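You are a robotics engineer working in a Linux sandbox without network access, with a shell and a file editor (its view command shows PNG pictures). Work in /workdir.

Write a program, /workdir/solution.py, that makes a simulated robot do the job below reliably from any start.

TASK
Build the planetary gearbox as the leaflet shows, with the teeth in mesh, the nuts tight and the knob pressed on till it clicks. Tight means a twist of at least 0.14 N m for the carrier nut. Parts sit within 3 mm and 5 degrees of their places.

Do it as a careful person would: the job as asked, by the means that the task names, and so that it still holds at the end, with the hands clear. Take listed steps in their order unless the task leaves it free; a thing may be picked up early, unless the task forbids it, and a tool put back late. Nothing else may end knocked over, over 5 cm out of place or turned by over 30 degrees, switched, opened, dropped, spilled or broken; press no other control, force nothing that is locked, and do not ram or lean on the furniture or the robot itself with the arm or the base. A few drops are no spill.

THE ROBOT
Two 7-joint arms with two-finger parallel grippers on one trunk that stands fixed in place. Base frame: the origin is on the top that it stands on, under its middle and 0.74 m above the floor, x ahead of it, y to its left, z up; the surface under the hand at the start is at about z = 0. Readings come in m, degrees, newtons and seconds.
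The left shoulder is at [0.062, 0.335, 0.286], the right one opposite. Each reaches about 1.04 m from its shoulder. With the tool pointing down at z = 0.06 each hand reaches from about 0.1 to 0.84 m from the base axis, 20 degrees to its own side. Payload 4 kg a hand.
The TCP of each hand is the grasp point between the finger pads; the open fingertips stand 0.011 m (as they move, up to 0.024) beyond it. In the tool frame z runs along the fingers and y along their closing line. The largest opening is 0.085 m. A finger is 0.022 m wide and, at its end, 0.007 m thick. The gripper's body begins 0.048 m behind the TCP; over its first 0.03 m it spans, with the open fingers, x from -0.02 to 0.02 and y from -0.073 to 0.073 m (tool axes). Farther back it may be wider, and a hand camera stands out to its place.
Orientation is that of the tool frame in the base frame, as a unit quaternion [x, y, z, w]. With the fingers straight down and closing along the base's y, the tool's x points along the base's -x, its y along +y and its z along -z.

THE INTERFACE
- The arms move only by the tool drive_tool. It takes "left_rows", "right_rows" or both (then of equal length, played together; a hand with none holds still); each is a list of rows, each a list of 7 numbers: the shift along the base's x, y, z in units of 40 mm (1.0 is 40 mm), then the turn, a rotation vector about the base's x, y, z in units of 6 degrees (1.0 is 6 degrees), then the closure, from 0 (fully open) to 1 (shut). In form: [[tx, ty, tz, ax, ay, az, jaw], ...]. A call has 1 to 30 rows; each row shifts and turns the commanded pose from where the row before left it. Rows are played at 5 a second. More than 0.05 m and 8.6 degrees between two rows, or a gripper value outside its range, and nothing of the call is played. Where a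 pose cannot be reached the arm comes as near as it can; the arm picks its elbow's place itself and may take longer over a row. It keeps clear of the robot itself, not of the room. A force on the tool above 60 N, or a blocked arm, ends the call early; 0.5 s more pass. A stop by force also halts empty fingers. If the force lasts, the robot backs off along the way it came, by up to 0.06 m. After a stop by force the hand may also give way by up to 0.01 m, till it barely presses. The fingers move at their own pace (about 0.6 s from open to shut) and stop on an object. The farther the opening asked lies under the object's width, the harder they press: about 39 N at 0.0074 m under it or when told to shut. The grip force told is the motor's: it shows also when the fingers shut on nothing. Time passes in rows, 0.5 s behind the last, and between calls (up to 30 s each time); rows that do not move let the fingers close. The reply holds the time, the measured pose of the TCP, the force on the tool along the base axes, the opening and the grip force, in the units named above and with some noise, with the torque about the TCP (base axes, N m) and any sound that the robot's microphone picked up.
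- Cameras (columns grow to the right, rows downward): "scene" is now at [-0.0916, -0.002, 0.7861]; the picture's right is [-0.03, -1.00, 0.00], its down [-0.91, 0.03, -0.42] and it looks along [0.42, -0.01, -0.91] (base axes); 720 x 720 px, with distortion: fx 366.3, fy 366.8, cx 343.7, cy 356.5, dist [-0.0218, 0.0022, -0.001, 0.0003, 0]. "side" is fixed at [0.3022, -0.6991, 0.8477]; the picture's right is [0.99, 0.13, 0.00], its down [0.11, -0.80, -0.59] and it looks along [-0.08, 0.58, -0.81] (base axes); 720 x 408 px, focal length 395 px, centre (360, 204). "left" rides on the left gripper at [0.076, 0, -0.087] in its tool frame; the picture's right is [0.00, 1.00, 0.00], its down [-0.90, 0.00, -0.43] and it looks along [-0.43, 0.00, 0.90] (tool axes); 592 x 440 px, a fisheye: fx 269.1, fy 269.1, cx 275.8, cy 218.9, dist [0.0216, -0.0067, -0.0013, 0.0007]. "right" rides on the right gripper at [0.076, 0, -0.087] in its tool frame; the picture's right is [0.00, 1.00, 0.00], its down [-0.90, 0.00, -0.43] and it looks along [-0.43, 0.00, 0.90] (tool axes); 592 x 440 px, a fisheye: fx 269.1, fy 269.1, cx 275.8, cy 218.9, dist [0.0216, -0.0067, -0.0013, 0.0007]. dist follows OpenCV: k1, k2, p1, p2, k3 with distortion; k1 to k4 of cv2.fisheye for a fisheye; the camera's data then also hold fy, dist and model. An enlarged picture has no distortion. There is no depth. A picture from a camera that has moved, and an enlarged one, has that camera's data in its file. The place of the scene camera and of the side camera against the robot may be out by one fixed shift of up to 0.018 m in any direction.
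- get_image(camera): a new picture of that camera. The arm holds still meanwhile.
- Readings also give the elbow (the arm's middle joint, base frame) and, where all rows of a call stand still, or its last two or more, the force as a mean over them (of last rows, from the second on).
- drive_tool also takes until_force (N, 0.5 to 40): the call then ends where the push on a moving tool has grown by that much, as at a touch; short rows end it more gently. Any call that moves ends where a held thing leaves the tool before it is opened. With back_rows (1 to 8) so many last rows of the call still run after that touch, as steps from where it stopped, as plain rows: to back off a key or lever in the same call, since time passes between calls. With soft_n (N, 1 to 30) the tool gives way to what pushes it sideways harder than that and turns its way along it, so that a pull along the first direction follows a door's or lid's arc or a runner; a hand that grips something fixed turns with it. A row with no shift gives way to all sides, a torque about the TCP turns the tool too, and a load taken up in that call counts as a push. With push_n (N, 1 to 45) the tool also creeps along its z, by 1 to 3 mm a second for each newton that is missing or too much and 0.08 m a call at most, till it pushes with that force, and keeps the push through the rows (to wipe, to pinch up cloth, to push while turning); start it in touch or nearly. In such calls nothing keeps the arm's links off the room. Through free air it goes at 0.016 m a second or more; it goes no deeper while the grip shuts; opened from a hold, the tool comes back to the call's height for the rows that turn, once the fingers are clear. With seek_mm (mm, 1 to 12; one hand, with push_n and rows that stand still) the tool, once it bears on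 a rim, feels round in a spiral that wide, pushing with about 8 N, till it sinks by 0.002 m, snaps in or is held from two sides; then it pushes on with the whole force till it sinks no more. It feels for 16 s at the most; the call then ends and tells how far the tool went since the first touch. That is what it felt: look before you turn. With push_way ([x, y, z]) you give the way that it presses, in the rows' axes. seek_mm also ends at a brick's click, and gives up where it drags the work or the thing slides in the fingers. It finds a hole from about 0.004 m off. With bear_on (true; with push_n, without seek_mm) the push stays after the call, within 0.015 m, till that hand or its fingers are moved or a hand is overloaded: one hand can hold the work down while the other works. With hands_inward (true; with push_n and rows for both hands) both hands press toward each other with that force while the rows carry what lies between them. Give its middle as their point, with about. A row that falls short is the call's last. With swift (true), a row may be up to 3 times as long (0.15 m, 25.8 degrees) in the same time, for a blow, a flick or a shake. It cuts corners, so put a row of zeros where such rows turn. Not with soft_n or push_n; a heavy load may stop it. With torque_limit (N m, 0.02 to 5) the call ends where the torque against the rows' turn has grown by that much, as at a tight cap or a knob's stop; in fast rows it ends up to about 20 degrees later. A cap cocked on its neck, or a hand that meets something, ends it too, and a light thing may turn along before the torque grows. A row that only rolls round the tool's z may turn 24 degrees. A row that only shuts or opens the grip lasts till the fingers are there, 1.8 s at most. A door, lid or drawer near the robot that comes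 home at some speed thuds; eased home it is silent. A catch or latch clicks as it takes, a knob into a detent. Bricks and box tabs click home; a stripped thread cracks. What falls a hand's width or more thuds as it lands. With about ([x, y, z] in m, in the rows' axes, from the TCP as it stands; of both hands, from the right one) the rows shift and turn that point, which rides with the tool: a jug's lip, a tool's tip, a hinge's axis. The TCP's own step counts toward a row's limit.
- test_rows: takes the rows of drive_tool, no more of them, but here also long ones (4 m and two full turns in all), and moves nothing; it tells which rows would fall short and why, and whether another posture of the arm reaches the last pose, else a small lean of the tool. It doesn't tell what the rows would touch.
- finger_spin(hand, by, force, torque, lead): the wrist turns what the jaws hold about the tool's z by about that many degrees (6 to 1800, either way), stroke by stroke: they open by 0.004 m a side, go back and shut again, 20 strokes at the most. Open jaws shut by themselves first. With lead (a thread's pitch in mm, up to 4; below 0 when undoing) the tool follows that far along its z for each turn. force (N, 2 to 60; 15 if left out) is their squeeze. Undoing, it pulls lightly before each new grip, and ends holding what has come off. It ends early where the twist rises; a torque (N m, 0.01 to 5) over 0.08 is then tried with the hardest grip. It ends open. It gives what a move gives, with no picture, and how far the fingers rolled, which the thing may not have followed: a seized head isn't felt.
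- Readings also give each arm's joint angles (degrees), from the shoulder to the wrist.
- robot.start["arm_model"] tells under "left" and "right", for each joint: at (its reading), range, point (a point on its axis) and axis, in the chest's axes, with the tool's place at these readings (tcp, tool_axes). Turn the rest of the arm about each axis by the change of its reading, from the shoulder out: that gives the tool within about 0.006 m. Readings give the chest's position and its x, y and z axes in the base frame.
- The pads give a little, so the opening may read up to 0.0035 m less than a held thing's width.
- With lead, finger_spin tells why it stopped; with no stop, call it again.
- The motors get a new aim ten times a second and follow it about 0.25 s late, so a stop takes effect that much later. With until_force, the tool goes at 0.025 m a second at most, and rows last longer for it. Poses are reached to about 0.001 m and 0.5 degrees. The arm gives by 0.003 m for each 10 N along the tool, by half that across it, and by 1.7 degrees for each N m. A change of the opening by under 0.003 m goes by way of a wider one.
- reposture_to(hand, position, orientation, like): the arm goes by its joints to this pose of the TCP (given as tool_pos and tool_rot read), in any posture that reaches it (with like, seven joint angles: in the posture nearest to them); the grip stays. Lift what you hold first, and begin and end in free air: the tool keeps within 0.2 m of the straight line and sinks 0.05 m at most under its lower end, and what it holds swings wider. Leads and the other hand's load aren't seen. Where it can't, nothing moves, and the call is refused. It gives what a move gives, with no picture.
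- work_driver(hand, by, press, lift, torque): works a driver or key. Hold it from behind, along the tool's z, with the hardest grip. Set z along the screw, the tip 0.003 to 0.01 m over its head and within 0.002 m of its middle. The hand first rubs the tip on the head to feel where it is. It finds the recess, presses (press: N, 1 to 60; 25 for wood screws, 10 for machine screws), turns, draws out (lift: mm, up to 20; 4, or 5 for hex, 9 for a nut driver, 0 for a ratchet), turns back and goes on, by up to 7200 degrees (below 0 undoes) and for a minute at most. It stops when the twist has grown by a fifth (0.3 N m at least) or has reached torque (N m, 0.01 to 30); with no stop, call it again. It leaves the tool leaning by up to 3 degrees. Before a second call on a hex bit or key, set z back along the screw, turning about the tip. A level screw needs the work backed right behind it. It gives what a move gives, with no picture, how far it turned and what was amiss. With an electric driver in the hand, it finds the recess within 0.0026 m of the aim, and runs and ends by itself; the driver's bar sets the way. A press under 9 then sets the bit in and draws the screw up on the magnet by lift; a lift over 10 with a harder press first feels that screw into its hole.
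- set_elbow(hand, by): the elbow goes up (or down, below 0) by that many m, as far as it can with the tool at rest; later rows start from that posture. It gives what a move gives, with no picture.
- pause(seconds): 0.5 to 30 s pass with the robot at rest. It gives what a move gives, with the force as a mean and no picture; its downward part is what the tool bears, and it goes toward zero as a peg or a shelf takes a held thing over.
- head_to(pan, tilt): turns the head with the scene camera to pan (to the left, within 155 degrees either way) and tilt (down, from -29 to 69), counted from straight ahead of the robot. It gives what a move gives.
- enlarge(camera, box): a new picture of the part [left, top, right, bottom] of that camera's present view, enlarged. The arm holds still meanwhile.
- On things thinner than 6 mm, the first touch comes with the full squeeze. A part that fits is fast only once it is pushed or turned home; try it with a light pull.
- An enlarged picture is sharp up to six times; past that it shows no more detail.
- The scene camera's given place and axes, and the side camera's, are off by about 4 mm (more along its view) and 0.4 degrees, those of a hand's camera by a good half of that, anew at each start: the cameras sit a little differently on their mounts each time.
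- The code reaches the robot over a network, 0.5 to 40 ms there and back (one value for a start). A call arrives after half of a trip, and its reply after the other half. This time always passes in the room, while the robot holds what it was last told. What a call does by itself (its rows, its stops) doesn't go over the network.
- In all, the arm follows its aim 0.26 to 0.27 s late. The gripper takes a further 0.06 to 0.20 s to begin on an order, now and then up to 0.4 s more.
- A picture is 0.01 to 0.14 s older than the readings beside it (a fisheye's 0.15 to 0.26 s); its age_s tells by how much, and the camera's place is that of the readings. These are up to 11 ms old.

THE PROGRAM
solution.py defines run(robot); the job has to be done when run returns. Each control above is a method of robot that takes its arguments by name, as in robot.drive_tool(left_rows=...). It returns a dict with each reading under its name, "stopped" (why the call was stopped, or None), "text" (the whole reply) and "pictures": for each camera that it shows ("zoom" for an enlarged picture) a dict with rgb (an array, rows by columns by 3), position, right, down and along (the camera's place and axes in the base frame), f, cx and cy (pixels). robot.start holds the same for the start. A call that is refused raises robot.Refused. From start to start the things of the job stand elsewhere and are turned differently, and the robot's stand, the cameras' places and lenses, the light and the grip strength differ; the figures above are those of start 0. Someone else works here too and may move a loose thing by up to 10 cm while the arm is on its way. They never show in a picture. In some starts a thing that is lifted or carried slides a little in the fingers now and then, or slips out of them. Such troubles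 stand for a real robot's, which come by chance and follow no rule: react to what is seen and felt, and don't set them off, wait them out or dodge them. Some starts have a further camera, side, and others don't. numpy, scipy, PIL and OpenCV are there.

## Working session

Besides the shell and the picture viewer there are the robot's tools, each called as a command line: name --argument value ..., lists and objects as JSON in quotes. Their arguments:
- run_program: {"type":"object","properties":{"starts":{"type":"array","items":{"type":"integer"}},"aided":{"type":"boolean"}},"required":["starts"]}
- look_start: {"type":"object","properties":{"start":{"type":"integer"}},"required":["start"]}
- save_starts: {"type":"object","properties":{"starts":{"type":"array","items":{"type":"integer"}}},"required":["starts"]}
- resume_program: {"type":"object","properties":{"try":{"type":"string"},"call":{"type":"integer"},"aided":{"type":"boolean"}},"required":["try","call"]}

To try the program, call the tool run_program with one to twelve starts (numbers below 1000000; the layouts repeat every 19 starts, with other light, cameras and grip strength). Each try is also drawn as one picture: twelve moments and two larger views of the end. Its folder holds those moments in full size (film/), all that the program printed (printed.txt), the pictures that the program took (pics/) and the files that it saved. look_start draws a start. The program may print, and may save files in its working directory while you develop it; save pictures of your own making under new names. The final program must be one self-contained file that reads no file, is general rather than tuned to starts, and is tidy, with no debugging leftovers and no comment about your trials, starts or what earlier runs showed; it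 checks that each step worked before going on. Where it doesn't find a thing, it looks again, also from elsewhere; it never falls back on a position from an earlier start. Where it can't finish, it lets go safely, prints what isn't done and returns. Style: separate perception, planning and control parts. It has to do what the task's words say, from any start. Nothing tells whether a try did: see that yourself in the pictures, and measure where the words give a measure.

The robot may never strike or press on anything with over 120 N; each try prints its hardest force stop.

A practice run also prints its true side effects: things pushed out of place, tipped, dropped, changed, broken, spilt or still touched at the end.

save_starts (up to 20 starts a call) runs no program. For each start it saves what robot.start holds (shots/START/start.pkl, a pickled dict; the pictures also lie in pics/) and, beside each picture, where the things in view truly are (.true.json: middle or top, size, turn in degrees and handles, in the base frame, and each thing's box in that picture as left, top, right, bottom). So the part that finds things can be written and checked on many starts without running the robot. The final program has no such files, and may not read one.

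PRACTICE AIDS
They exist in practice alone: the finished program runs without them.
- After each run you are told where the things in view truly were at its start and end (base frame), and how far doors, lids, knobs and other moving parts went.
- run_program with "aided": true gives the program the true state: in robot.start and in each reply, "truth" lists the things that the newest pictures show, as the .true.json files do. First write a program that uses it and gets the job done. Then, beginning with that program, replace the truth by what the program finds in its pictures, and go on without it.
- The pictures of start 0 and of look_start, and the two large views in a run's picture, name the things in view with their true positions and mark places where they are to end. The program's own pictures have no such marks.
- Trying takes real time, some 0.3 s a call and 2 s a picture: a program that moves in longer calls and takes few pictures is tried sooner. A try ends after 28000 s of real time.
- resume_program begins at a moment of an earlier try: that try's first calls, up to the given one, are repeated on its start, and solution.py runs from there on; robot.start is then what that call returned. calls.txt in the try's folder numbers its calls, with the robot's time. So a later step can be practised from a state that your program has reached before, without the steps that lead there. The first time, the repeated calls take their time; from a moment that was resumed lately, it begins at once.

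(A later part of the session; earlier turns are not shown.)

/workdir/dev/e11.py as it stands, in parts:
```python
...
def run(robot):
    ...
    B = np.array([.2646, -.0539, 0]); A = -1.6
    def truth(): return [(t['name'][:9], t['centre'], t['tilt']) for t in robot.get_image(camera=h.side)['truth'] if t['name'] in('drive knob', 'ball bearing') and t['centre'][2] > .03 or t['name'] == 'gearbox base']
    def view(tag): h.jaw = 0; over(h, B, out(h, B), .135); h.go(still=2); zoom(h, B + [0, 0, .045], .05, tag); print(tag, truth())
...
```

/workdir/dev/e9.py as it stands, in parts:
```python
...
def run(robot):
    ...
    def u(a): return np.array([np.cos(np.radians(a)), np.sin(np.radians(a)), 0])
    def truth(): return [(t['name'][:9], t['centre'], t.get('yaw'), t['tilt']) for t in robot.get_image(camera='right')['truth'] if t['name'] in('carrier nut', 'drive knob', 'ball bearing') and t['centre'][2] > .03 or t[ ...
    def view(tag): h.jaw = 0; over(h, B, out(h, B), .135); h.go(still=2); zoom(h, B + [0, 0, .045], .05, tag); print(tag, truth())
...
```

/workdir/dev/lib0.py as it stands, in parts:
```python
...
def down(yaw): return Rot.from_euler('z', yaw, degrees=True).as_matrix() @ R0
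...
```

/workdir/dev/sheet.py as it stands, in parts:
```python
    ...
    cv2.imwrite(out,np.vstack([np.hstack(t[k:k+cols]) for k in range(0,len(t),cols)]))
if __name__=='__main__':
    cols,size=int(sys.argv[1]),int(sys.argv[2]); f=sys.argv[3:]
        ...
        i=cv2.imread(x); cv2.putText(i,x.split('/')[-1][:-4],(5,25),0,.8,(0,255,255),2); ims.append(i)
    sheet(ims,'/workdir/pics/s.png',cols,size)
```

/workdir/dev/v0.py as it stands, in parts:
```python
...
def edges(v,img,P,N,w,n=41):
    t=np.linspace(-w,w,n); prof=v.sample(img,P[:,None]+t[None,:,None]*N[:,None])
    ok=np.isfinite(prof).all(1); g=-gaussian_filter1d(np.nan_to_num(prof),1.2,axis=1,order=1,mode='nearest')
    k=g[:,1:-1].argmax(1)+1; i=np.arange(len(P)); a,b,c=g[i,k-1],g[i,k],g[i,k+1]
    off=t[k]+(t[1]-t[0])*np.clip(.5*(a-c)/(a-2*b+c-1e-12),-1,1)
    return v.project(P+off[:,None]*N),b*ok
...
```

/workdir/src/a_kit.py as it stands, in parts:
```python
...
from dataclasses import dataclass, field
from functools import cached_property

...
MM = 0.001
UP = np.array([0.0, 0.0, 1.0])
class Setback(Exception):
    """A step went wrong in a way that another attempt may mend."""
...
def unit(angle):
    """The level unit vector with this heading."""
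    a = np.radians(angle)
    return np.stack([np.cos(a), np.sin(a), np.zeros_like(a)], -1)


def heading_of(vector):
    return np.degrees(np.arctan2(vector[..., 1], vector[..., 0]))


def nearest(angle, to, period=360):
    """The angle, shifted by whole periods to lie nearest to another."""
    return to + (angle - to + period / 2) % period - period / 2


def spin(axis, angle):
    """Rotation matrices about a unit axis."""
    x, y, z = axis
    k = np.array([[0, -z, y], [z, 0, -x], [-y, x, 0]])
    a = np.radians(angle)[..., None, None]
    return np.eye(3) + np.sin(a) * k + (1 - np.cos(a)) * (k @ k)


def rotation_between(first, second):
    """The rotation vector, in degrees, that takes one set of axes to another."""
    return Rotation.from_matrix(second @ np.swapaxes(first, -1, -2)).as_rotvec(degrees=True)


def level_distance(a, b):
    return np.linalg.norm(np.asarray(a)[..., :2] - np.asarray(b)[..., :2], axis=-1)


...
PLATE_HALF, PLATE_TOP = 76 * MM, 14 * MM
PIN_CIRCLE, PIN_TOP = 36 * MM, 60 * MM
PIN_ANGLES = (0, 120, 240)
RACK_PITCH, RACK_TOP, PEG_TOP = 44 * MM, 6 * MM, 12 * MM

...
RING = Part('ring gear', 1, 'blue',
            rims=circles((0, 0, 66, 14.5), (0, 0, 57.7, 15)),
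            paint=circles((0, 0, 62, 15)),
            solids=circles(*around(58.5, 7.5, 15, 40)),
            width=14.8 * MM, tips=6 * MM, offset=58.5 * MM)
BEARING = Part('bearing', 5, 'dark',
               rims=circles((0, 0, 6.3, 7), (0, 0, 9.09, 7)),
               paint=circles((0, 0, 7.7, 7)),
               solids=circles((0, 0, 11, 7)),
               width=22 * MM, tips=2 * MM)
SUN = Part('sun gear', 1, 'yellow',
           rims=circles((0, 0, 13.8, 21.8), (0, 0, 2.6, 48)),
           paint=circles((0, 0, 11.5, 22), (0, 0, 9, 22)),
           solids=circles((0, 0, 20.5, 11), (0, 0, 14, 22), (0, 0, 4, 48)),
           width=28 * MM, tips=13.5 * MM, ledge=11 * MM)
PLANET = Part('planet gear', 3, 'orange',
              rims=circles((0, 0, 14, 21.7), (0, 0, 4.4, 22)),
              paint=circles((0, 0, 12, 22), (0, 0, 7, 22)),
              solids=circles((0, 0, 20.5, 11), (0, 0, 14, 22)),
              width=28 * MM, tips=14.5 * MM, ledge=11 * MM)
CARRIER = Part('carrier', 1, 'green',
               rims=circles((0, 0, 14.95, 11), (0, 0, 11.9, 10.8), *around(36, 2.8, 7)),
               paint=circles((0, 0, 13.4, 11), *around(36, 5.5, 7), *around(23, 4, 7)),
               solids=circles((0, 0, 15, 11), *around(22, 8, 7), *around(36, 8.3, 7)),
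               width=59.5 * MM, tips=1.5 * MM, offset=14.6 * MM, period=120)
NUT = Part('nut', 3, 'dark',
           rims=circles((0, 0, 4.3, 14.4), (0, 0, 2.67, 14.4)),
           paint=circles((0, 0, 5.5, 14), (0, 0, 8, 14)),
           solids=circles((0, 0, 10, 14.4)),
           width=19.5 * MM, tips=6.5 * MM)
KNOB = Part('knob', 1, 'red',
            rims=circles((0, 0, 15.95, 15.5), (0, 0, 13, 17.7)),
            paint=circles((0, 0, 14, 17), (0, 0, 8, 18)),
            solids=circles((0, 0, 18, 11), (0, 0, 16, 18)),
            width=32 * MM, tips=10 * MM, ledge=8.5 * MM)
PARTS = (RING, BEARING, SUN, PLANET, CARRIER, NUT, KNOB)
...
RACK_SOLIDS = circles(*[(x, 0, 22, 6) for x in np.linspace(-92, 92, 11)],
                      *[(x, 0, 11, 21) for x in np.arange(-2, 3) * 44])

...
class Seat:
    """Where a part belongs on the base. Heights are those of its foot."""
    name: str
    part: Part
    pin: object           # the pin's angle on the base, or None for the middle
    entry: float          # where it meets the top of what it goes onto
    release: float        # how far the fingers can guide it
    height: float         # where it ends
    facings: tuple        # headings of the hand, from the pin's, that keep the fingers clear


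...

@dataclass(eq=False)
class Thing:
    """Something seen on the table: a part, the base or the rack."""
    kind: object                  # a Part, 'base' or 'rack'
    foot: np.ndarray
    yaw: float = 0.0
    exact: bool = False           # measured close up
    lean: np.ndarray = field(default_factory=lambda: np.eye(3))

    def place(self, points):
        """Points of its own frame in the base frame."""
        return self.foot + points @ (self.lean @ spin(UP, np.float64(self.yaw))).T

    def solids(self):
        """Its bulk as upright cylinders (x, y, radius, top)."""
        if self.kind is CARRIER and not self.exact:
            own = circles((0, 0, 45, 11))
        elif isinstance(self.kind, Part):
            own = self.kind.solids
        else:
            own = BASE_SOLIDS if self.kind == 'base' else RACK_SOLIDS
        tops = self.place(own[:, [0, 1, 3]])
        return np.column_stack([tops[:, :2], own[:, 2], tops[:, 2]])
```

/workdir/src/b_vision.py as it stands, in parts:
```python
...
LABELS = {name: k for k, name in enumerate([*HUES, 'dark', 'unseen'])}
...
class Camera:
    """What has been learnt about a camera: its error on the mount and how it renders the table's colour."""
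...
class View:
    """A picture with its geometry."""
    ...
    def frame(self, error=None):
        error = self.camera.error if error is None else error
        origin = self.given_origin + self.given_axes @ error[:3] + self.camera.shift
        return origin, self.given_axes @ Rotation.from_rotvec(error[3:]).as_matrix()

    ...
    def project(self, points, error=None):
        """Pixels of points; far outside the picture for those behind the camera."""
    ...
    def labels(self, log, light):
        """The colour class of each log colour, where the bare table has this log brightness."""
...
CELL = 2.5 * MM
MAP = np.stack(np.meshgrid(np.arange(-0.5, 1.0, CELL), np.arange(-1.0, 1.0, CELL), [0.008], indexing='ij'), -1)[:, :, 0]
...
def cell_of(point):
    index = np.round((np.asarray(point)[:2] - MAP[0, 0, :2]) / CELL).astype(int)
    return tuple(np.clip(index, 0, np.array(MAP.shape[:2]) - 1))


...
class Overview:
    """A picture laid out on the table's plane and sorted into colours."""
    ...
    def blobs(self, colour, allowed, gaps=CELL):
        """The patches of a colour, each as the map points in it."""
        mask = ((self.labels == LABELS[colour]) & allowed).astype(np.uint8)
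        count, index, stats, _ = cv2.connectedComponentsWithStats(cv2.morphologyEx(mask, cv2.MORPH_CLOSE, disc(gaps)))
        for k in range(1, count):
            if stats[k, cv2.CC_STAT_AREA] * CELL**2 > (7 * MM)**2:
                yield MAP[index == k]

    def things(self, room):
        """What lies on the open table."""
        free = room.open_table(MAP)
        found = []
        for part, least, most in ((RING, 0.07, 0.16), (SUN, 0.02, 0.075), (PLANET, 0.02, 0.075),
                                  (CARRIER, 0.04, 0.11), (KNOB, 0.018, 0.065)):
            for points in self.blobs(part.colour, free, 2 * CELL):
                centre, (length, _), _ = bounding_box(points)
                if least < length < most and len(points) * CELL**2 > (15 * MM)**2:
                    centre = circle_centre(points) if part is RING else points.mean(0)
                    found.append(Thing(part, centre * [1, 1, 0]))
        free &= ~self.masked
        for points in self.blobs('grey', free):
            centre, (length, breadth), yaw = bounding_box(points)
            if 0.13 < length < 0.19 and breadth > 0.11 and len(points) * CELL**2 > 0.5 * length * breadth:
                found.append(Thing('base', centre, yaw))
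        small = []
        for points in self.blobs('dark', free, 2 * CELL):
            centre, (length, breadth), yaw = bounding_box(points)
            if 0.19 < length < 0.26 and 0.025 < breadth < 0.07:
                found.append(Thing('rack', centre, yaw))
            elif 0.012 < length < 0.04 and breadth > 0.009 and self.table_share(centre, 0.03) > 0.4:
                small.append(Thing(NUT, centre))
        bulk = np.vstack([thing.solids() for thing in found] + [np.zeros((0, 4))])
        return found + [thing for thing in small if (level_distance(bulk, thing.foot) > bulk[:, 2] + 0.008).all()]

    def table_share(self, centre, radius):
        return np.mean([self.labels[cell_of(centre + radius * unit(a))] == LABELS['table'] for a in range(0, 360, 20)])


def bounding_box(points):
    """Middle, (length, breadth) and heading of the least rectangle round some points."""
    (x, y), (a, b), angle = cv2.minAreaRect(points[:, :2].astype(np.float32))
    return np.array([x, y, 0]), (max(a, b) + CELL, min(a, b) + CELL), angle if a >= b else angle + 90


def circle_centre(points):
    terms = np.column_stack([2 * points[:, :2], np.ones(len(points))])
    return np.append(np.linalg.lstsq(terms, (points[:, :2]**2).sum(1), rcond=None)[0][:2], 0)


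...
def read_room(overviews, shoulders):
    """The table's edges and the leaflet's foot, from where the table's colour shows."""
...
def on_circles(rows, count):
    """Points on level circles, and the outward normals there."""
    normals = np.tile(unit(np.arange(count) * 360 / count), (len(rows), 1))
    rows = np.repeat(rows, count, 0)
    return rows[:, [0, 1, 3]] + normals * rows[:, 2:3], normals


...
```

```bash
cd /workdir
cat > src/c_plan.py <<'E'


# ======================================================================
# Planning: the robot's body and the room
# ======================================================================

UPPER_ARM, FOREARM, WRIST_TO_TCP = 0.4208, 0.3143, 0.3095
FULL_OPENING = 0.085
HOVER = 0.085                         # height at which a part's foot travels
EASY_JOINTS = np.array([(-170, 170), (-115, 115), (-170, 170), (12, 143), (-130, 130), (12, 115), (-155, 155)])
PARKED = np.array([0, -15, 0, 65, 0, 110, 0.0])


def chain(first, last, count):
    return np.linspace(first, last, count, axis=-2)


# Spheres (x, y, z, radius): the head's post in the base frame, the hand in the tool frame.
POST = np.vstack([chain((0, 0, 0, 0.047), (0, 0, 0.04, 0.04), 2),
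                  *[chain((-0.11, y, z, 0.018), (0.047, y, z, 0.018), 8) for y in (-0.015, 0.015) for z in (0.075, 0.105)],
                  chain((0, 0, 0.1, 0.026), (-0.16, 0, 0.8, 0.026), 26), [(-0.14, 0, 0.82, 0.09)]])
HAND = np.array([(0, -0.045, -0.066, 0.028), (0, 0, -0.072, 0.028), (0, 0.045, -0.066, 0.028),
                 (0, 0, -0.105, 0.045), (0, 0, -0.145, 0.046), (0, 0, -0.195, 0.047), (0, 0, -0.25, 0.047),
                 (0.076, 0, -0.095, 0.024), (0.058, -0.025, -0.16, 0.025), (0.058, 0.025, -0.16, 0.025),
                 (-0.052, 0, -0.115, 0.028)])


def tip_reach(opening):
    """How far the fingertips stand beyond the TCP."""
    return 0.011 + 0.05715 * (np.sqrt(1 - (0.643 - (FULL_OPENING - opening) / 0.1143)**2) - 0.766)


def finger_spheres(opening):
    rows = [(x, 3.5, 3.5, 3.7) for x in (-7.5, 0, 7.5)] + [(x, 5, 14, 7) for x in (-5, 5)] + [(0, 9, 30, 13), (0, 20, 50, 21)]
    return np.array([(x * MM, side * (opening / 2 + out * MM), tip_reach(opening) - up * MM, radius * MM)
                     for x, out, up, radius in rows for side in (-1, 1)])


def tool_axes(facing, tilt=0.0):
    """Tool axes with the camera on the side of this heading and the fingers tilted toward it from straight down."""
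    facing, tilt = np.broadcast_arrays(np.float64(facing), np.radians(tilt))
    cos, sin = np.cos(tilt)[..., None], np.sin(tilt)[..., None]
    x, z = unit(facing) * cos + UP * sin, unit(facing) * sin - UP * cos
    return np.stack([x, np.cross(z, x), z], -1)


def carried(spheres, positions, axes):
    """Spheres of the tool frame at each of these poses."""
    centres = positions[:, None] + spheres[:, :3] @ axes.transpose(0, 2, 1)
    return np.concatenate([centres, np.broadcast_to(spheres[:, 3:], (len(positions), len(spheres), 1))], -1)


def gap(moving, fixed):
    """For each set of moving spheres, its least distance to the fixed ones."""
    a, b = moving[..., :3], fixed[:, :3]
    squares = (a * a).sum(-1)[..., None] + (b * b).sum(-1) - 2 * a @ b.T
    return ((np.sqrt(np.maximum(squares, 0)) - fixed[:, 3]).min(-1) - moving[..., 3]).min(-1)


def gap_to_solids(moving, solids):
    """The same, to upright cylinders (x, y, radius, top)."""
    low = moving[(moving[..., 2] - moving[..., 3]) < 0.1]
    if len(low) and len(solids):
        solids = solids[((solids[:, :2] > low[:, :2].min(0) - 0.1) & (solids[:, :2] < low[:, :2].max(0) + 0.1)).all(1)]
    if not len(low) or not len(solids):
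        return np.ones(len(moving))
    a, b = moving[..., :2], solids[:, :2]
    level = np.sqrt(np.maximum((a * a).sum(-1)[..., None] + (b * b).sum(-1) - 2 * a @ b.T, 0)) - solids[:, 2]
    distances = np.hypot(np.maximum(level, 0), np.maximum(moving[..., 2:3] - solids[:, 3], 0))
    return (distances.min(-1) - moving[..., 3]).min(-1)


class Kinematics:
    """One arm's geometry, for many postures at a time."""

    def __init__(self, model, chest):
        points = np.vstack([model['point'], model['tcp']]) + chest
        axes = np.vstack([model['axis'], model['tool_axes']])
        axes /= np.linalg.norm(axes, axis=1, keepdims=True)
        for k, angle in enumerate(model['at']):
            turn = spin(axes[k], -np.float64(angle))
            points[k + 1:] = (points[k + 1:] - points[k]) @ turn.T + points[k]
            axes[k + 1:] = axes[k + 1:] @ turn.T
        self.points, self.axes = points, axes
        self.foot = points[0] * [1, 1, 0]
        self.shoulder = self.foot + UP * points[1, 2]
        self.handed = np.sign(axes[0, 2])
        self.column = chain((*self.foot, 0.049), (*self.shoulder, 0.049), 10)

    def forward(self, postures):
        """The TCP, the tool's axes, and the joints' points and axes."""
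        turn = np.tile(np.eye(3), (len(postures), 1, 1))
        points, axes = [np.tile(self.points[0], (len(postures), 1))], []
        for k in range(7):
            axes.append(turn @ self.axes[k])
            turn = turn @ spin(self.axes[k], postures[:, k])
            points.append(points[-1] + turn @ (self.points[k + 1] - self.points[k]))
        return points[-1], turn @ self.axes[7:].T, np.stack(points[:-1], 1), np.stack(axes, 1)

    def solve(self, positions, axes):
        """Postures with the elbow upright for these poses, and which of them do reach."""
        wrist = positions - WRIST_TO_TCP * axes[..., 2] - self.shoulder
        heading, out = heading_of(wrist), np.hypot(wrist[:, 0], wrist[:, 1])
        elbow = np.arccos(np.clip(((wrist**2).sum(1) - UPPER_ARM**2 - FOREARM**2) / (2 * UPPER_ARM * FOREARM), -0.9, 0.99))
        lift = np.arctan2(out, wrist[:, 2]) - np.arctan2(FOREARM * np.sin(elbow), UPPER_ARM + FOREARM * np.cos(elbow))
        postures = np.zeros((len(positions), 7))
        postures[:, 0] = self.handed * heading
        postures[:, [1, 3, 5]] = np.degrees(np.stack([lift, elbow, np.maximum(np.pi - lift - elbow, 0.5)], 1))
        postures[:, 6] = self.handed * nearest(heading_of(axes[..., 0]) - heading, 0)
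        free = [0, 1, 3, 4, 5, 6]
        for _ in range(14):
            tcp, tool, points, hinges = self.forward(postures)
            error = np.hstack([positions - tcp, 0.3 * np.radians(rotation_between(tool, axes))])
            effect = np.concatenate([np.cross(hinges, tcp[:, None] - points), 0.3 * hinges], 2)[:, free]
            normal = effect @ effect.transpose(0, 2, 1) + 1e-5 * np.eye(6)
            step = np.degrees(np.linalg.solve(normal, effect @ error[..., None])[..., 0])
            postures[:, free] += step * 25 / np.maximum(abs(step).max(1, keepdims=True), 25)
        return nearest(postures, 0), np.linalg.norm(error, axis=1) < 0.3 * MM

    def spheres(self, postures, extra):
        """Those of the upper arm, of the forearm, and of the hand with these further ones."""
        tcp, tool, points, _ = self.forward(postures)

        def link(first, last, radius, count):
            return np.pad(chain(points[:, first], points[:, last], count), ((0, 0), (0, 0), (0, 1)), constant_values=radius)

        return link(1, 3, 0.056, 9), link(3, 5, 0.054, 7), carried(np.vstack([HAND, extra]), tcp, tool)

    def body(self, posture):
        """All spheres of the arm in one posture."""
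        return np.vstack([self.column, *(part[0] for part in self.spheres(posture[None], finger_spheres(0.06)))])


@dataclass
class Room:
    """The table's edges and the walls, as (outward normal, limit), and the leaflet that leans at the far edge."""
    edges: list = field(default_factory=list)
    walls: list = field(default_factory=list)
    leaflet: tuple = None             # its foot's limit along the far normal, and its two ends across that

    def leaflet_gap(self, points):
        if self.leaflet is None:
            return np.ones(points.shape[:-1])
        foot, first, last = self.leaflet
        ahead, across = points @ self.edges[0][0] - foot, points @ np.cross(UP, self.edges[0][0])
        face = np.maximum(points[..., 2] * np.cos(np.radians(58)) - ahead * np.sin(np.radians(58)), points[..., 2] - 0.29)
        return np.hypot(np.maximum(face, 0), np.maximum(np.maximum(first - across, across - last), 0))

    def open_table(self, points, margin=0.006):
        """Which points lie on the table, away from its edges and from the leaflet."""
        inside = self.leaflet_gap(points * [1, 1, 0]) > margin
        for normal, limit in self.edges:
            inside &= points @ normal < limit - margin
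        return inside

    def gaps(self, spheres):
        """For each set of spheres, its least distance to the walls and to the leaflet."""
        walls = np.min([limit - spheres[..., :3] @ normal for normal, limit in self.walls + [(UP, 10)]], 0)
        return (walls - spheres[..., 3]).min(-1), (self.leaflet_gap(spheres[..., :3]) - spheres[..., 3]).min(-1)


# ======================================================================
# Planning: stances and routes
# ======================================================================

@dataclass
class Stance:
    """A pose of the hand in which it holds a part that stands at some place."""
    side: str
    part: Part
    facing: float
    tilt: float
    sign: int             # the part's axis lies on the tool's -y side (1) or on its +y side (-1)
    cost: float = 0.0

    @property
    def axes(self):
        return tool_axes(self.facing, self.tilt)

    @property
    def hold(self):
        """The part's foot in the tool frame."""
        part, sin = self.part, np.sin(np.radians(self.tilt))
        tips = max(part.tips, part.ledge + 4.3 * MM) if self.tilt else part.tips
        return np.array([-11 * MM * sin, -self.sign * part.offset, tip_reach(part.width)]) - tips * self.axes[2]

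    def position(self, foot):
        return foot - self.axes @ self.hold

    def load(self):
        """Spheres that stand for the part, in the tool frame."""
        yaw = self.facing - 90 * self.sign
        solids = Thing(self.part, np.zeros(3), yaw, True).solids()[::1 + len(self.part.solids) // 15]
        return np.column_stack([self.hold + solids[:, :3] @ self.axes, solids[:, 2]])


def over(foot, height=HOVER):
    return np.array([foot[0], foot[1], height])


def open_width(part):
    return min(part.width + 12 * MM, FULL_OPENING)


class Planner:
    """Chooses where the hands take and put the parts, and how the arms get there."""

    def __init__(self, arms, scene):
        self.arms, self.scene = arms, scene
        self.failures = []

    def other(self, side):
        return next(arm for arm in self.arms.values() if arm.side != side)

    def slack(self, side, postures, extra, solids, other_posture):
        """How freely the arm stands in each posture: 1 is ample, 0 and less is too tight."""
        kinematics = self.arms[side].kinematics
        upper, fore, hand = kinematics.spheres(postures, extra)
        arm = np.concatenate([upper[:, 2:], fore, hand], 1)
        own = hand[:, :, None, :3] - upper[:, None, :7, :3]
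        own = (np.linalg.norm(own, axis=-1) - hand[:, :, None, 3] - upper[:, None, :7, 3]).min((1, 2))
        robot = np.minimum(gap(arm, np.vstack([POST, self.other(side).kinematics.body(other_posture)])),
                           np.minimum(gap(hand, kinematics.column), own))
        walls, leaflet = self.scene.room.gaps(arm)
        table = (hand[:, :len(HAND), 2] - HAND[:, 3]).min(1)
        joints = np.minimum(postures - EASY_JOINTS[:, 0], EASY_JOINTS[:, 1] - postures).min(1)
        return np.min([np.where(joints < 0, joints / 50, 0.4 + joints / 20), (robot - 0.01) / 0.04, (walls - 0.015) / 0.05,
                       (leaflet - 0.008) / 0.04, (table - 0.004) / 0.02, (gap_to_solids(hand, solids) - MM) / 0.008,
                       np.ones(len(postures))], 0)

    def rank(self, stances, feet, solids, laden=False):
        """Those stances of one arm and part that are free from their foot up to the travelling height, best first."""
        if not stances:
            return []
        side, part = stances[0].side, stances[0].part
        arm, idle = self.arms[side], self.parking(self.other(side).side)
        feet = np.broadcast_to(feet, (len(stances), 3))
        axes = np.array([stance.axes for stance in stances])
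        low = np.array([stance.position(foot) for stance, foot in zip(stances, feet)])
        fingers = finger_spheres(open_width(part))
        slack, alive = np.ones(len(stances)), np.arange(len(stances))
        for share in (0, 0.15, 0.4, 1):
            positions = low[alive] + share * (HOVER - feet[alive, 2:]) * UP
            postures, reached = arm.kinematics.solve(positions, axes[alive])
            slack[alive] = np.minimum(slack[alive], np.where(reached, self.slack(side, postures, fingers, solids, idle), -1))
            postures, alive = postures[slack[alive] > 0], alive[slack[alive] > 0]
            if not len(alive):
                return []
        for k, posture in zip(alive, postures):
            again = sum(s == side and np.linalg.norm(p - low[k]) < 0.03 and np.linalg.norm(rotation_between(a, axes[k])) < 25
                        for s, p, a in self.failures)
            stances[k].cost = 1 / (slack[k] + 0.05) + abs(stances[k].tilt) / 30 + abs(posture[6]) / 150 + 6 * again
        return sorted((stances[k] for k in alive), key=lambda stance: stance.cost)

    def avoid(self, stance, foot):
        """Notes a stance that didn't work."""
        self.failures.append((stance.side, stance.position(foot), stance.axes))

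    def grasps(self, side, thing, tilts=(0,)):
        part = thing.kind
        lines = thing.yaw + np.arange(0, 360, part.period) if part.period else np.arange(0, 360, 15)
        stances = [Stance(side, part, line + 90 * sign, tilt, sign)
                   for line in lines for tilt in tilts for sign in ((1, -1) if part.offset else (1,))]
        return self.rank(stances, thing.foot, self.scene.solids(but=thing))

    def insertions(self, side, seat, signs=(1, -1)):
        base = self.scene.base
        stances = [Stance(side, seat.part, base.yaw + (seat.pin or 0) + line + 90 * sign, 0, sign)
                   for line in seat.lines for sign in (signs if seat.part.offset else (1, -1))]
        return self.rank(stances, seat.foot(base, seat.release), np.zeros((0, 4)))

    def direct(self, thing, seat):
        """Ways to take a part and put it on its seat with one hand, as (cost, grasp)."""
        ways = []
        for side, arm in self.arms.items():
            for grasp in self.grasps(side, thing)[:6]:
                insertions = self.insertions(side, seat, (grasp.sign,))
                if insertions:
                    ways.append((grasp.cost + insertions[0].cost + 1.5 * arm.parked, grasp))
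                    if not thing.kind.offset:
                        break
        return ways

    def spots(self, grasp, thing, seat):
        """Free places where the hand, holding a part like this, can put it down for a better grasp: (cost, foot, stance)."""
        part, base = thing.kind, self.scene.base
        feet = MAP[::12, ::12].reshape(-1, 3) * [1, 1, 0]
        feet = feet[(level_distance(feet, base.foot) < 0.45) & self.scene.room.open_table(feet, part.radius + 0.06)]
        spheres = np.column_stack([feet, np.zeros(len(feet))])[:, None]
        space = np.minimum(gap_to_solids(spheres, self.scene.solids(but=thing)), gap(spheres, POST) - 0.05) - part.radius
        reach = np.array([level_distance(feet, arm.kinematics.foot) for arm in self.arms.values()])
        merit = np.minimum(space, 0.05) - np.maximum(abs(reach - 0.48) - 0.15, 0).sum(0) - 0.03 * level_distance(feet, thing.foot)
        found = []
        for foot in feet[space > 0.02][np.argsort(-merit[space > 0.02])][:24:3]:
            stances = [Stance(grasp.side, part, facing, grasp.tilt, grasp.sign) for facing in range(0, 360, 20)]
            for stance in self.rank(stances, foot, self.scene.solids(but=thing))[:1]:
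                onward = self.direct(Thing(part, foot, stance.facing - 90 * stance.sign, True), seat)
                if onward:
                    found.append((stance.cost + min(cost for cost, _ in onward), foot, stance))
            if len(found) == 3:
                break
        return sorted(found, key=lambda spot: spot[0])

    def fetch(self, things, seat):
        """The best of these parts to fetch for a seat, its grasp, and whether it has to be put down on the way."""
        ways = [(cost, thing, grasp, False) for thing in things for cost, grasp in self.direct(thing, seat)]
        if min([way[0] for way in ways], default=99) > 8:
            grasps = [(grasp, thing) for thing in things for side in self.arms
                      for grasp in self.grasps(side, thing, (0, 15, -15, 30, -30, 45, 55))[:3]]
            for grasp, thing in sorted(grasps, key=lambda pair: pair[0].cost):
                if self.spots(grasp, thing, seat):
                    ways.append((grasp.cost + 6, thing, grasp, True))
                    break
        if not ways:
            raise Setback(f'neither hand can get at the {seat.part.name}')
        return min(ways, key=lambda way: way[0])[1:]

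    def parking(self, side, turn=0):
        """A posture high over the table, with the hand's camera looking down."""
        kinematics, room = self.arms[side].kinematics, self.scene.room
        ahead = heading_of(room.edges[0][0]) if room.edges else 0
        postures = np.tile(PARKED, (9, 1))
        offsets = np.array([0, 15, -15, 30, -30, 45, -45, 60, -60])
        postures[:, 0] = kinematics.handed * nearest(ahead + turn + offsets, 0)
        spheres = np.concatenate(kinematics.spheres(postures, finger_spheres(FULL_OPENING)), 1)
        return postures[np.minimum(np.minimum(room.gaps(spheres)[0], gap(spheres, POST)), 0.07).argmax()]

    def routes(self, side, goal, extra):
        """Lists of postures that lead the arm freely to the goal by straight moves of its joints, quickest first."""
        arm = self.arms[side]
        kinematics, start, solids = arm.kinematics, arm.posture, self.scene.solids()
        other = self.other(side).posture
        ends = np.array([start, goal])
        enough = min(0.5, self.slack(side, ends, extra, solids, other).min() - 0.08)

        @cache
        def free(first, last):
            postures = chain(nodes[first], nodes[last], 4 + int(abs(nodes[last] - nodes[first]).max() / 4))
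            tcp = kinematics.forward(postures)[0]
            line = chain(tcp[0], tcp[-1], 20)
            if np.linalg.norm(tcp[:, None] - line, axis=-1).min(1).max() > 0.15 or tcp[:, 2].min() < line[:, 2].min() - 0.04:
                return False
            return self.slack(side, postures, extra, solids, other).min() >= enough

        tcp, tool, _, _ = kinematics.forward(ends)
        nodes = [start, goal, (start + goal) / 2]
        for rise in (0.04, 0.12, 0.25):
            postures, reached = kinematics.solve(tcp + rise * UP, tool)
            nodes += list(postures[reached])
        for bend in ((10, 120, 50), (25, 95, 60), (0, 105, 75), (15, 75, 90), (40, 60, 80), PARKED[[1, 3, 5]]):
            nodes += [np.array([p[0], bend[0], 0, bend[1], 0, bend[2], p[6]]) for p in nodes[:3]]
        vias = range(2, len(nodes))
        paths = [(0, 1)] + [(0, a, 1) for a in vias] + [(0, a, b, 1) for a in vias for b in vias if a != b]
        paths.sort(key=lambda path: sum(30 + abs(nodes[a] - nodes[b]).max() for a, b in zip(path, path[1:])))
        for path in paths:
            if all(free(a, b) for a, b in zip(path, path[1:])):
                yield [nodes[k] for k in path[1:]]
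E
python3 - <<'E'
import re
p='/workdir/src/a_kit.py'; s=open(p).read()
s=s.replace("from functools import cached_property","from functools import cache, cached_property")
a=s.index("    facings: tuple "); b=s.index("@dataclass(eq=False)\nclass Thing")
s=s[:a]+'''    lines: tuple          # headings of the closing line, from the pin's, that keep the fingers clear

    def foot(self, base, height):
        offset = np.zeros(3) if self.pin is None else PIN_CIRCLE * unit(base.yaw + self.pin)
        return base.foot + offset + height * UP


def on_pins(name, part, entry, release, height):
    return [Seat(f'{name} on pin {k + 1}', part, pin, entry * MM, release * MM, height * MM, (90,))
            for k, pin in enumerate(PIN_ANGLES)]


def in_middle(name, part, entry, release, height, line=90):
    return [Seat(name, part, None, entry * MM, release * MM, height * MM, tuple(line + pin for pin in PIN_ANGLES))]


LEAFLET = (in_middle('ring gear in the rim', RING, 18, 14, 14, line=60)
           + in_middle('bearing on the stub', BEARING, 22, 15.5, 15)
           + on_pins('bearing', BEARING, 60, 28.5, 15)
           + in_middle('sun gear on its bearing', SUN, 22, 15.5, 15)
           + on_pins('planet gear', PLANET, 60, 15.5, 15)
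           + in_middle('carrier on the pins', CARRIER, 60, 39.5, 39, line=0)
           + on_pins('nut', NUT, 60, 51.5, 46)
           + in_middle('bearing in the carrier', BEARING, 63, 49, 44.5)
           + in_middle('knob on the shaft', KNOB, 63, 52, 52))


'''+s[b:]
open(p,'w').write(s)
E
python3 --version; python3 -c "import scipy, numpy, cv2; print(scipy.__version__, numpy.__version__, cv2.__version__)"
```

```text
Python 3.13.15
1.16.1 2.3.5 4.12.0
```

```bash
cd /workdir; cat > src/d_control.py <<'E'


# ======================================================================
# Control: one arm
# ======================================================================

ROW_SHIFT, ROW_TURN, ROWS_A_CALL = 0.04, 6.0, 30
GIVE = 0.15 * MM                      # of the arm, across the tool, for each newton
CAMERA_MOUNT = np.array([75.8, 0, -86.7]) * MM
CAMERA_AXES = np.array([[0, 1, 0], [-0.9027, 0, -0.4302], [-0.4302, 0, 0.9027]]).T


class Link:
    """The robot's controls, with the newest readings."""

    def __init__(self, robot):
        self.robot, self.reading = robot, dict(robot.start)

    def call(self, control, **arguments):
        try:
            reply = getattr(self.robot, control)(**arguments)
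        except self.robot.Refused as refusal:
            raise Setback(f'{control} was refused: {refusal}') from None
        self.reading.update(reply)
        return reply


class Arm:
    """An arm with its gripper. Positions are those that its camera's pictures agree with."""

    def __init__(self, link, side):
        self.link, self.side = link, side
        self.kinematics = Kinematics(link.reading['arm_model'][side], link.reading['chest position'])
        self.bias = np.zeros(3)
        self.opening = self.width
        self.parked = False
        self.rest_aim()

    def read(self, name):
        return np.array(self.link.reading[f'{self.side}_{name}'], float)

    @property
    def position(self):
        return self.read('tool_pos') + self.bias

    @property
    def axes(self):
        return Rotation.from_quat(self.read('tool_rot')).as_matrix()

    @property
    def posture(self):
        return self.read('joint angles')

    @property
    def width(self):
        return float(self.read('grip_width'))

    def rest_aim(self):
        """Takes the measured pose for the commanded one, as the robot does after a stop."""
        self.aim, self.aim_axes = self.read('tool_pos'), self.axes

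    def agree_with(self, view):
        """Removes the offset between the pose readings and a picture of this hand's camera."""
        self.bias = view.given_origin - view.given_axes @ CAMERA_AXES.T @ CAMERA_MOUNT - self.read('tool_pos')

    def play(self, shift, turn, shares, **options):
        """Plays a shift and a turn in rows with these shares. Tells whether a touch ended them."""
        closure = float(np.clip(1 - self.opening / FULL_OPENING, 0, 1))
        rows = [[*(shift * share / ROW_SHIFT).tolist(), *(turn * share / ROW_TURN).tolist(), closure] for share in shares]
        start = self.aim
        self.aim, self.aim_axes = start + shift, Rotation.from_rotvec(turn, degrees=True).as_matrix() @ self.aim_axes
        self.parked &= not shift.any()
        for first in range(0, len(rows), ROWS_A_CALL):
            reply = self.link.call('drive_tool', **{f'{self.side}_rows': rows[first:first + ROWS_A_CALL]}, **options)
            if 'as much as was asked' in (reply['stopped'] or ''):
                self.aim = start + shift * ((self.read('tool_pos') - start) @ shift) / (shift @ shift)
                return True
            if reply['stopped'] or 'out of reach' in reply['text']:
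                self.rest_aim()
                raise Setback(f"the {self.side} arm stopped: {reply['stopped'] or 'out of reach'}")
        return False

    def shift(self, shift, turn=np.zeros(3), pace=0.02, rest=0):
        """Moves gently by a shift and a turn, at most by pace in a row, and then rests for some rows."""
        count = 1 + int(np.ceil(1.6 * max(np.linalg.norm(shift) / pace, np.linalg.norm(turn) / 5)))
        shares = np.sin(np.pi * (np.arange(count) + 0.5) / count)
        self.play(shift, turn, [*shares / shares.sum()] + [0] * rest)

    def move(self, position, axes=None, pace=0.02):
        turn = np.zeros(3) if axes is None else rotation_between(self.aim_axes, axes)
        self.shift(position - self.bias - self.aim, turn, pace)

    def settle(self, position, tolerance=0.3 * MM):
        """Works off what is left between the tool and a position."""
        for _ in range(4):
            error = position - self.position
            if abs(error).max() < tolerance:
                break
            self.shift(0.6 * error)

    def rise(self, height, pace=0.015):
        """Lifts the TCP straight up to a height."""
        if height > self.position[2] + MM:
            self.shift((height - self.bias[2] - self.aim[2]) * UP, pace=pace)

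    def feel_down(self, height, force, pace=2 * MM):
        """Lowers the TCP toward a height. Tells whether it touched something on the way."""
        drop = self.bias[2] + self.aim[2] - height
        count = int(np.ceil(drop / pace))
        return drop > 0.1 * MM and self.play(-drop * UP, np.zeros(3), [1 / count] * count, until_force=force)

    def force(self):
        """The mean force on the tool at rest."""
        self.play(np.zeros(3), np.zeros(3), [0] * 4)
        return self.read('mean force')

    def set_opening(self, opening):
        self.opening = float(np.clip(opening, 0, FULL_OPENING))
        self.play(np.zeros(3), np.zeros(3), [0] * 3)

    def holds(self, part):
        return self.opening < part.width and -5 * MM < self.width - part.width < 3.5 * MM

    def take_posture(self, posture):
        position, axes = (pose[0] for pose in self.kinematics.forward(posture[None])[:2])
        reply = self.link.call('reposture_to', hand=self.side, position=position.tolist(), like=posture.tolist(),
                               orientation=Rotation.from_matrix(axes).as_quat().tolist())
        self.aim, self.aim_axes, self.parked = position, axes, False
        if reply['stopped'] or np.linalg.norm(self.read('tool_pos') - position) > 0.01:
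            self.rest_aim()
            raise Setback(f"the {self.side} arm stopped: {reply['stopped'] or 'short of its aim'}")

    def screw(self, angle, lead, torque):
        """Turns what lies between the fingers. Tells whether the twist rose to the torque."""
        reply = self.link.call('finger_spin', hand=self.side, by=angle, lead=lead, torque=torque)
        self.opening = self.width
        self.rest_aim()
        if 'rose to the torque' in reply['text']:
            return True
        if reply['stopped'] or 'nothing' in reply['text']:
            raise Setback(f"the nut could not be turned: {reply['stopped'] or 'the fingers lost it'}")
        return False


# ======================================================================
# Control: looking
# ======================================================================

class Eyes:
    """Takes pictures with the head's camera and those of the hands."""

    def __init__(self, link, arms):
        self.link, self.arms = link, arms
        self.cameras = {name: Camera() for name in ('scene', *arms)}
        self.lenses = {}

    def overview(self, name):
        self.link.call('pause', seconds=0.5)
        picture = self.link.call('get_image', camera=name)['pictures'][name]
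        self.lenses[name] = picture
        spheres = np.vstack([POST] + [arm.kinematics.body(arm.posture) for arm in self.arms.values()])
        return Overview(View(picture, self.cameras[name]), spheres)

    def close_up(self, arm, solids, margin):
        """An enlarged picture of these upright cylinders by a hand's camera."""
        self.link.call('pause', seconds=0.5)
        lens, camera = self.lenses[arm.side], self.cameras[arm.side]
        right, down, along = (arm.axes @ CAMERA_AXES).T
        now = View({**lens, 'position': arm.position + arm.axes @ CAMERA_MOUNT, 'right': right, 'down': down, 'along': along}, camera)
        pixels = now.project(on_circles(solids + [0, 0, margin, 0], 12)[0])
        size = np.array(lens['rgb'].shape[1::-1])
        first, last = np.clip(pixels.min(0), 0, size - 40), np.clip(pixels.max(0) + 1, 40, size)
        box = [int(value) for value in (*first, *np.maximum(last, first + 40))]
        view = View(self.link.call('enlarge', camera=arm.side, box=box)['pictures']['zoom'], camera)
        arm.agree_with(view)
        return view
E
python3 - <<'E'
p='/workdir/src/a_kit.py'; s=open(p).read()
s=s.replace("*[(x, 0, 11, 21) for x in np.arange(-2, 3) * 44])","*[(x, 0, 6, 21) for x in np.arange(-2, 3) * 44])")
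s=s.replace("""    lean: np.ndarray = field(default_factory=lambda: np.eye(3))
""","""    lean: np.ndarray = field(default_factory=lambda: np.eye(3))
    doubt: int = 0                # grows when it isn't found where it should be
""")
s=s.replace("RACK_PITCH, RACK_TOP, PEG_TOP = 44 * MM, 6 * MM, 12 * MM","RACK_PITCH, PEG_TOP = 44 * MM, 12 * MM")
open(p,'w').write(s)

p='/workdir/src/b_vision.py'; s=open(p).read()
a=s.index("    def things(self, room):"); b=s.index("def bounding_box")
s=s[:a]+'''    def things(self, room):
        """What lies on the table where it can be seen well."""
        free = room.open_table(MAP)
        found = []
        for part, least, most in ((RING, 0.09, 0.17), (SUN, 0.02, 0.08), (PLANET, 0.02, 0.08),
                                  (CARRIER, 0.04, 0.11), (KNOB, 0.018, 0.065)):
            for points in self.blobs(part.colour, free, 2 * CELL):
                centre = circle_centre(points) if part is RING else points.mean(0) * [1, 1, 0]
                if least < bounding_box(points)[1][0] < most and len(points) * CELL**2 > (15 * MM)**2:
                    lobes = (((points - centre) @ [1, 1j, 0])**3).sum()
                    found.append(Thing(part, centre, np.angle(lobes, deg=True) / 3 if part.period else 0.0))
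        small = []
        for points in self.blobs('dark', free & ~self.masked, 2 * CELL):
            centre, (length, breadth), yaw = bounding_box(points)
            if 0.19 < length < 0.26 and 0.025 < breadth < 0.07:
                found.append(Thing('rack', centre, yaw))
            elif 0.012 < length < 0.045 and breadth > 0.009:
                small.append(Thing(NUT, centre))
        found += self.plates(free)
        bulk = np.vstack([thing.solids() for thing in found] + [np.zeros((0, 4))])
        found += [thing for thing in small if (level_distance(bulk, thing.foot) > bulk[:, 2] + 0.008).all()]
        return [thing for thing in found if self.clear[cell_of(thing.foot)] and self.stands_alone(thing)]

    def plates(self, free):
        """The base, if there is a square with a grey margin and the table round it."""
        shown = ~self.masked & free
        image = np.where(shown, np.select([self.labels == LABELS['grey'], self.labels == LABELS['table']], [1, -1], 0), 0)
        image = cv2.resize(image.astype(np.float32), None, fx=0.5, fy=0.5, interpolation=cv2.INTER_AREA)
        grid = np.stack(np.meshgrid(*[np.arange(-26, 27) * 2 * CELL] * 2, [0], indexing='ij'), -1)[:, :, 0]
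        best = (0.5,)
        for yaw in range(0, 90, 5):
            extent = abs(grid @ spin(UP, np.float64(yaw))).max(-1)
            margin = (extent < PLATE_HALF) & (np.linalg.norm(grid, axis=-1) > 0.066)
            beyond = (extent > PLATE_HALF + 0.004) & (extent < PLATE_HALF + 0.018)
            scores = cv2.filter2D(image, -1, (0.65 * margin / margin.sum() - 0.35 * beyond / beyond.sum()).astype(np.float32))
            best = max(best, (scores.max(), yaw, scores.argmax()))
        if len(best) == 1:
            return []
        return [Thing('base', (MAP[::2, ::2].reshape(-1, 3)[best[2]] + CELL / 2) * [1, 1, 0], float(best[1]))]

    def stands_alone(self, thing):
        """Whether the table shows round a part, as it doesn't round one that is printed or built in."""
        if not isinstance(thing.kind, Part):
            return True
        cells = [cell_of(thing.foot + (thing.kind.radius + 0.017) * unit(a)) for a in range(0, 360, 15)]
        shown = [self.labels[cell] == LABELS['table'] for cell in cells if not self.masked[cell]]
        return sum(shown) > 0.3 * len(shown)


'''+s[b:]
s+='''

# ======================================================================
# Perception: what is known of the table
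# ======================================================================

class Scene:
    """The room, the base with what is built on it, and the things that lie about."""

    def __init__(self):
        self.room = Room()
        self.base = self.rack = None
        self.loose, self.built = [], []

    def solids(self, but=None):
        things = [thing for thing in (self.base, self.rack, *self.loose) if thing and thing is not but and thing.doubt < 2]
        things += [Thing(seat.part, seat.foot(self.base, seat.height), self.base.yaw, True) for seat in self.built]
        return np.vstack([thing.solids() for thing in things] + [np.zeros((0, 4))])

    def lying(self, part):
        return [thing for thing in self.loose if thing.kind is part]

    def missing(self):
        """The parts of which fewer are known than the kit has."""
        return [part for part in PARTS if sum(thing.doubt == 0 for thing in self.lying(part))
                + sum(seat.part is part for seat in self.built) < part.count]

    def on_base(self, point, margin=0.0):
        return self.base and abs((point - self.base.foot) @ spin(UP, np.float64(self.base.yaw)))[:2].max() < PLATE_HALF + margin

    def update(self, overview):
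        seen = overview.things(self.room)
        for thing in seen:
            if thing.kind == 'base' and not (self.base and level_distance(self.base.foot, thing.foot) < 0.02):
                thing.yaw = nearest(thing.yaw, self.base.yaw, 90) if self.base else thing.yaw
                self.base = thing
            elif thing.kind == 'rack' and not (self.rack and level_distance(self.rack.foot, thing.foot) < 0.018):
                self.move_rack(thing)
        seen = [thing for thing in seen if isinstance(thing.kind, Part) and not self.on_base(thing.foot, -0.005)]
        for thing in self.loose:
            near = [other for other in seen if other.kind is thing.kind and level_distance(other.foot, thing.foot) < 0.018]
            if near:
                seen.remove(near[0])
                thing.doubt = max(thing.doubt - 1, 0)
            elif thing.kind is not BEARING and thing.foot[2] < 0.005 and overview.clear[cell_of(thing.foot)]:
                thing.doubt += 1
        self.loose = [thing for thing in self.loose if thing.doubt < 3] + seen

    def move_rack(self, rack):
        """Notes the rack's place, and that of the bearings on it."""
        pegs = np.array([(k * RACK_PITCH, 0, PEG_TOP) for k in range(-2, 3)])
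        if self.rack:
            rack.yaw = nearest(rack.yaw, self.rack.yaw, 180)
            for thing in self.lying(BEARING):
                distances = np.linalg.norm(self.rack.place(pegs) - thing.foot, axis=1)
                if distances.min() < 0.02:
                    thing.foot, thing.exact, thing.doubt = rack.place(pegs)[distances.argmin()], False, 0
        else:
            self.loose += [Thing(BEARING, foot) for foot in rack.place(pegs)]
        self.rack = rack
'''
open(p,'w').write(s)
E
```

```text
(no output)
```

```bash
cd /workdir; cat > dev/build.sh <<'E'
#!/bin/bash
# build.sh [extra files]: the clean program, or with development tails
cd /workdir; cat src/a_kit.py src/b_vision.py src/c_plan.py src/d_control.py $(ls src/e_job.py 2>/dev/null) > dev/sol.py; cat dev/sol.py "$@" > solution.py
E
chmod +x dev/build.sh; dev/build.sh
cat > dev/t_survey.py <<'E'
import sys, pickle, json, glob, time; sys.path.insert(0,'/workdir/dev')
from sol import *
NAMES={'gearbox base':'base','ring gear':RING,'ball bearing':BEARING,'sun gear':SUN,'planet gear':PLANET,'planet carrier':CARRIER,'carrier nut':NUT,'drive knob':KNOB}
def nm(k): return k if isinstance(k,str) else k.name
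def truth_of(n):
    T={}
    for f in glob.glob(f'/workdir/shots/{n}/pics/*.true.json'):
        for t in json.load(open(f))['things']: T[(t['name'],tuple(np.round(t['centre'],3)))]=t
    return list(T.values())
def report(things, T):
    s=''
    for t in things:
        if t.kind=='rack':
            b=[x for x in T if x['name']=='ball bearing']; c=np.mean([x['centre'] for x in b],0); s+=f" rack {level_distance(c,t.foot)*1000:.0f}/{nearest(t.yaw-b[0]['yaw'],0,180):.0f}"; continue
        c=[x for x in T if NAMES.get(x['name'])==t.kind]; x=min(c,key=lambda x:level_distance(x['centre'],t.foot)); d=level_distance(x['centre'],t.foot)*1000
        s+=f" {nm(t.kind)[:4]} {d:.0f}" if d<35 else f" FALSE-{nm(t.kind)}{np.round(t.foot[:2],2)}"
        if t.kind=='base': s+=f"/{nearest(t.yaw-x['yaw'],0,90):.0f}"
        if t.kind is CARRIER: s+=f"/{nearest(t.yaw-x['yaw']-90,0,120):.0f}"
    return s
COL=np.array([[120,170,130],[200,200,200],[200,80,40],[0,230,230],[0,130,255],[0,0,220],[0,140,0],[20,20,20],[90,0,90]],np.uint8)
def draw(o, room=None):
    im=COL[o.labels].copy(); im[o.masked]=im[o.masked]//2+[60,0,60]; im[~o.clear]=(im[~o.clear]*.75).astype(np.uint8)
    if room is not None:
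        f=room.open_table(MAP).astype(np.uint8); im[cv2.morphologyEx(f,cv2.MORPH_GRADIENT,np.ones((3,3)))>0]=255
    return im[::-1,::-1]
def spheres(model, r):
    K={s:Kinematics(model[s],r['chest position']) for s in ('left','right')}
    return K, np.vstack([POST]+[K[s].body(np.array(r[s+'_joint angles'])) for s in K])
if __name__=='__main__':
    ims=[]
    for n in (4,5,9):
        P=pickle.load(open(f'/workdir/runs/018_start{n}/survey.pkl','rb')); K,S=spheres(P['model'],P['reply']); T=truth_of(n)
        t=time.time(); O=[Overview(View(P[c],Camera()),S) for c in ('scene','left','right')]
        room=read_room(O,np.array([k.foot for k in K.values()])); print(n,[(round(heading_of(a)),round(b,3)) for a,b in room.edges],len(room.walls),np.round(room.leaflet,3))
        for o in O: print('  ',report(o.things(room),T)); ims.append(draw(o,room))
        print(time.time()-t)
    cv2.imwrite('/workdir/pics/s.png',np.vstack([np.hstack(ims[k:k+3]) for k in (0,3,6)]))
E
python3 dev/t_survey.py
```

```text
4 [(0, np.float64(0.75)), (-180, np.float64(0.504)), (90, np.float64(0.559)), (-90, np.float64(1.0))] 4 [ 0.524 -0.32  -0.02 ]
    ring 13 sun  15 plan 13 plan 13 plan 14 carr 22/-0 knob 14 rack 15/0 base 11/-3 FALSE-nut[-0.1   0.26] nut 13 nut 13
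    ring 1 sun  4 plan 1 plan 1 plan 1 carr 13/-0 base 2/-3
    ring 5 sun  5 plan 7 plan 8 carr 14/-0 knob 6 rack 6/0 base 3/-3
2.9350554943084717
5 [(0, np.float64(0.806)), (-180, np.float64(0.501)), (90, np.float64(0.844)), (-90, np.float64(1.001))] 4 [ 0.543 -0.72  -0.42 ]
    ring 13 sun  11 plan 16 plan 15 carr 3/0 knob 13 rack 9/-0 base 13/-4 FALSE-nut[-0.09  0.44] nut 11 nut 11 nut 10
    ring 2 sun  3 plan 1 plan 1 plan 0 carr 8/-0 knob 1 base 3/-4 FALSE-nut[0.29 0.08] nut 7 nut 5 nut 5
    FALSE-sun gear[ 0.26 -0.45] sun  4 FALSE-planet gear[ 0.24 -0.74] carr 5/-0 rack 4/-0 base 8/-4 nut 2 nut 5 FALSE-nut[ 0.52 -0.42]
2.7676243782043457Traceback (most recent call last):
  File "/workdir/dev/t_survey.py", line 33, in <module>
    t=time.time(); O=[Overview(View(P[c],Camera()),S) for c in ('scene','left','right')]
                      ~~~~~~~~^^^^^^^^^^^^^^^^^^^^^^^
  File "/workdir/dev/sol.py", line 346, in __init__
    raise Setback('the table is not in view')
sol.Setback: the table is not in view
```

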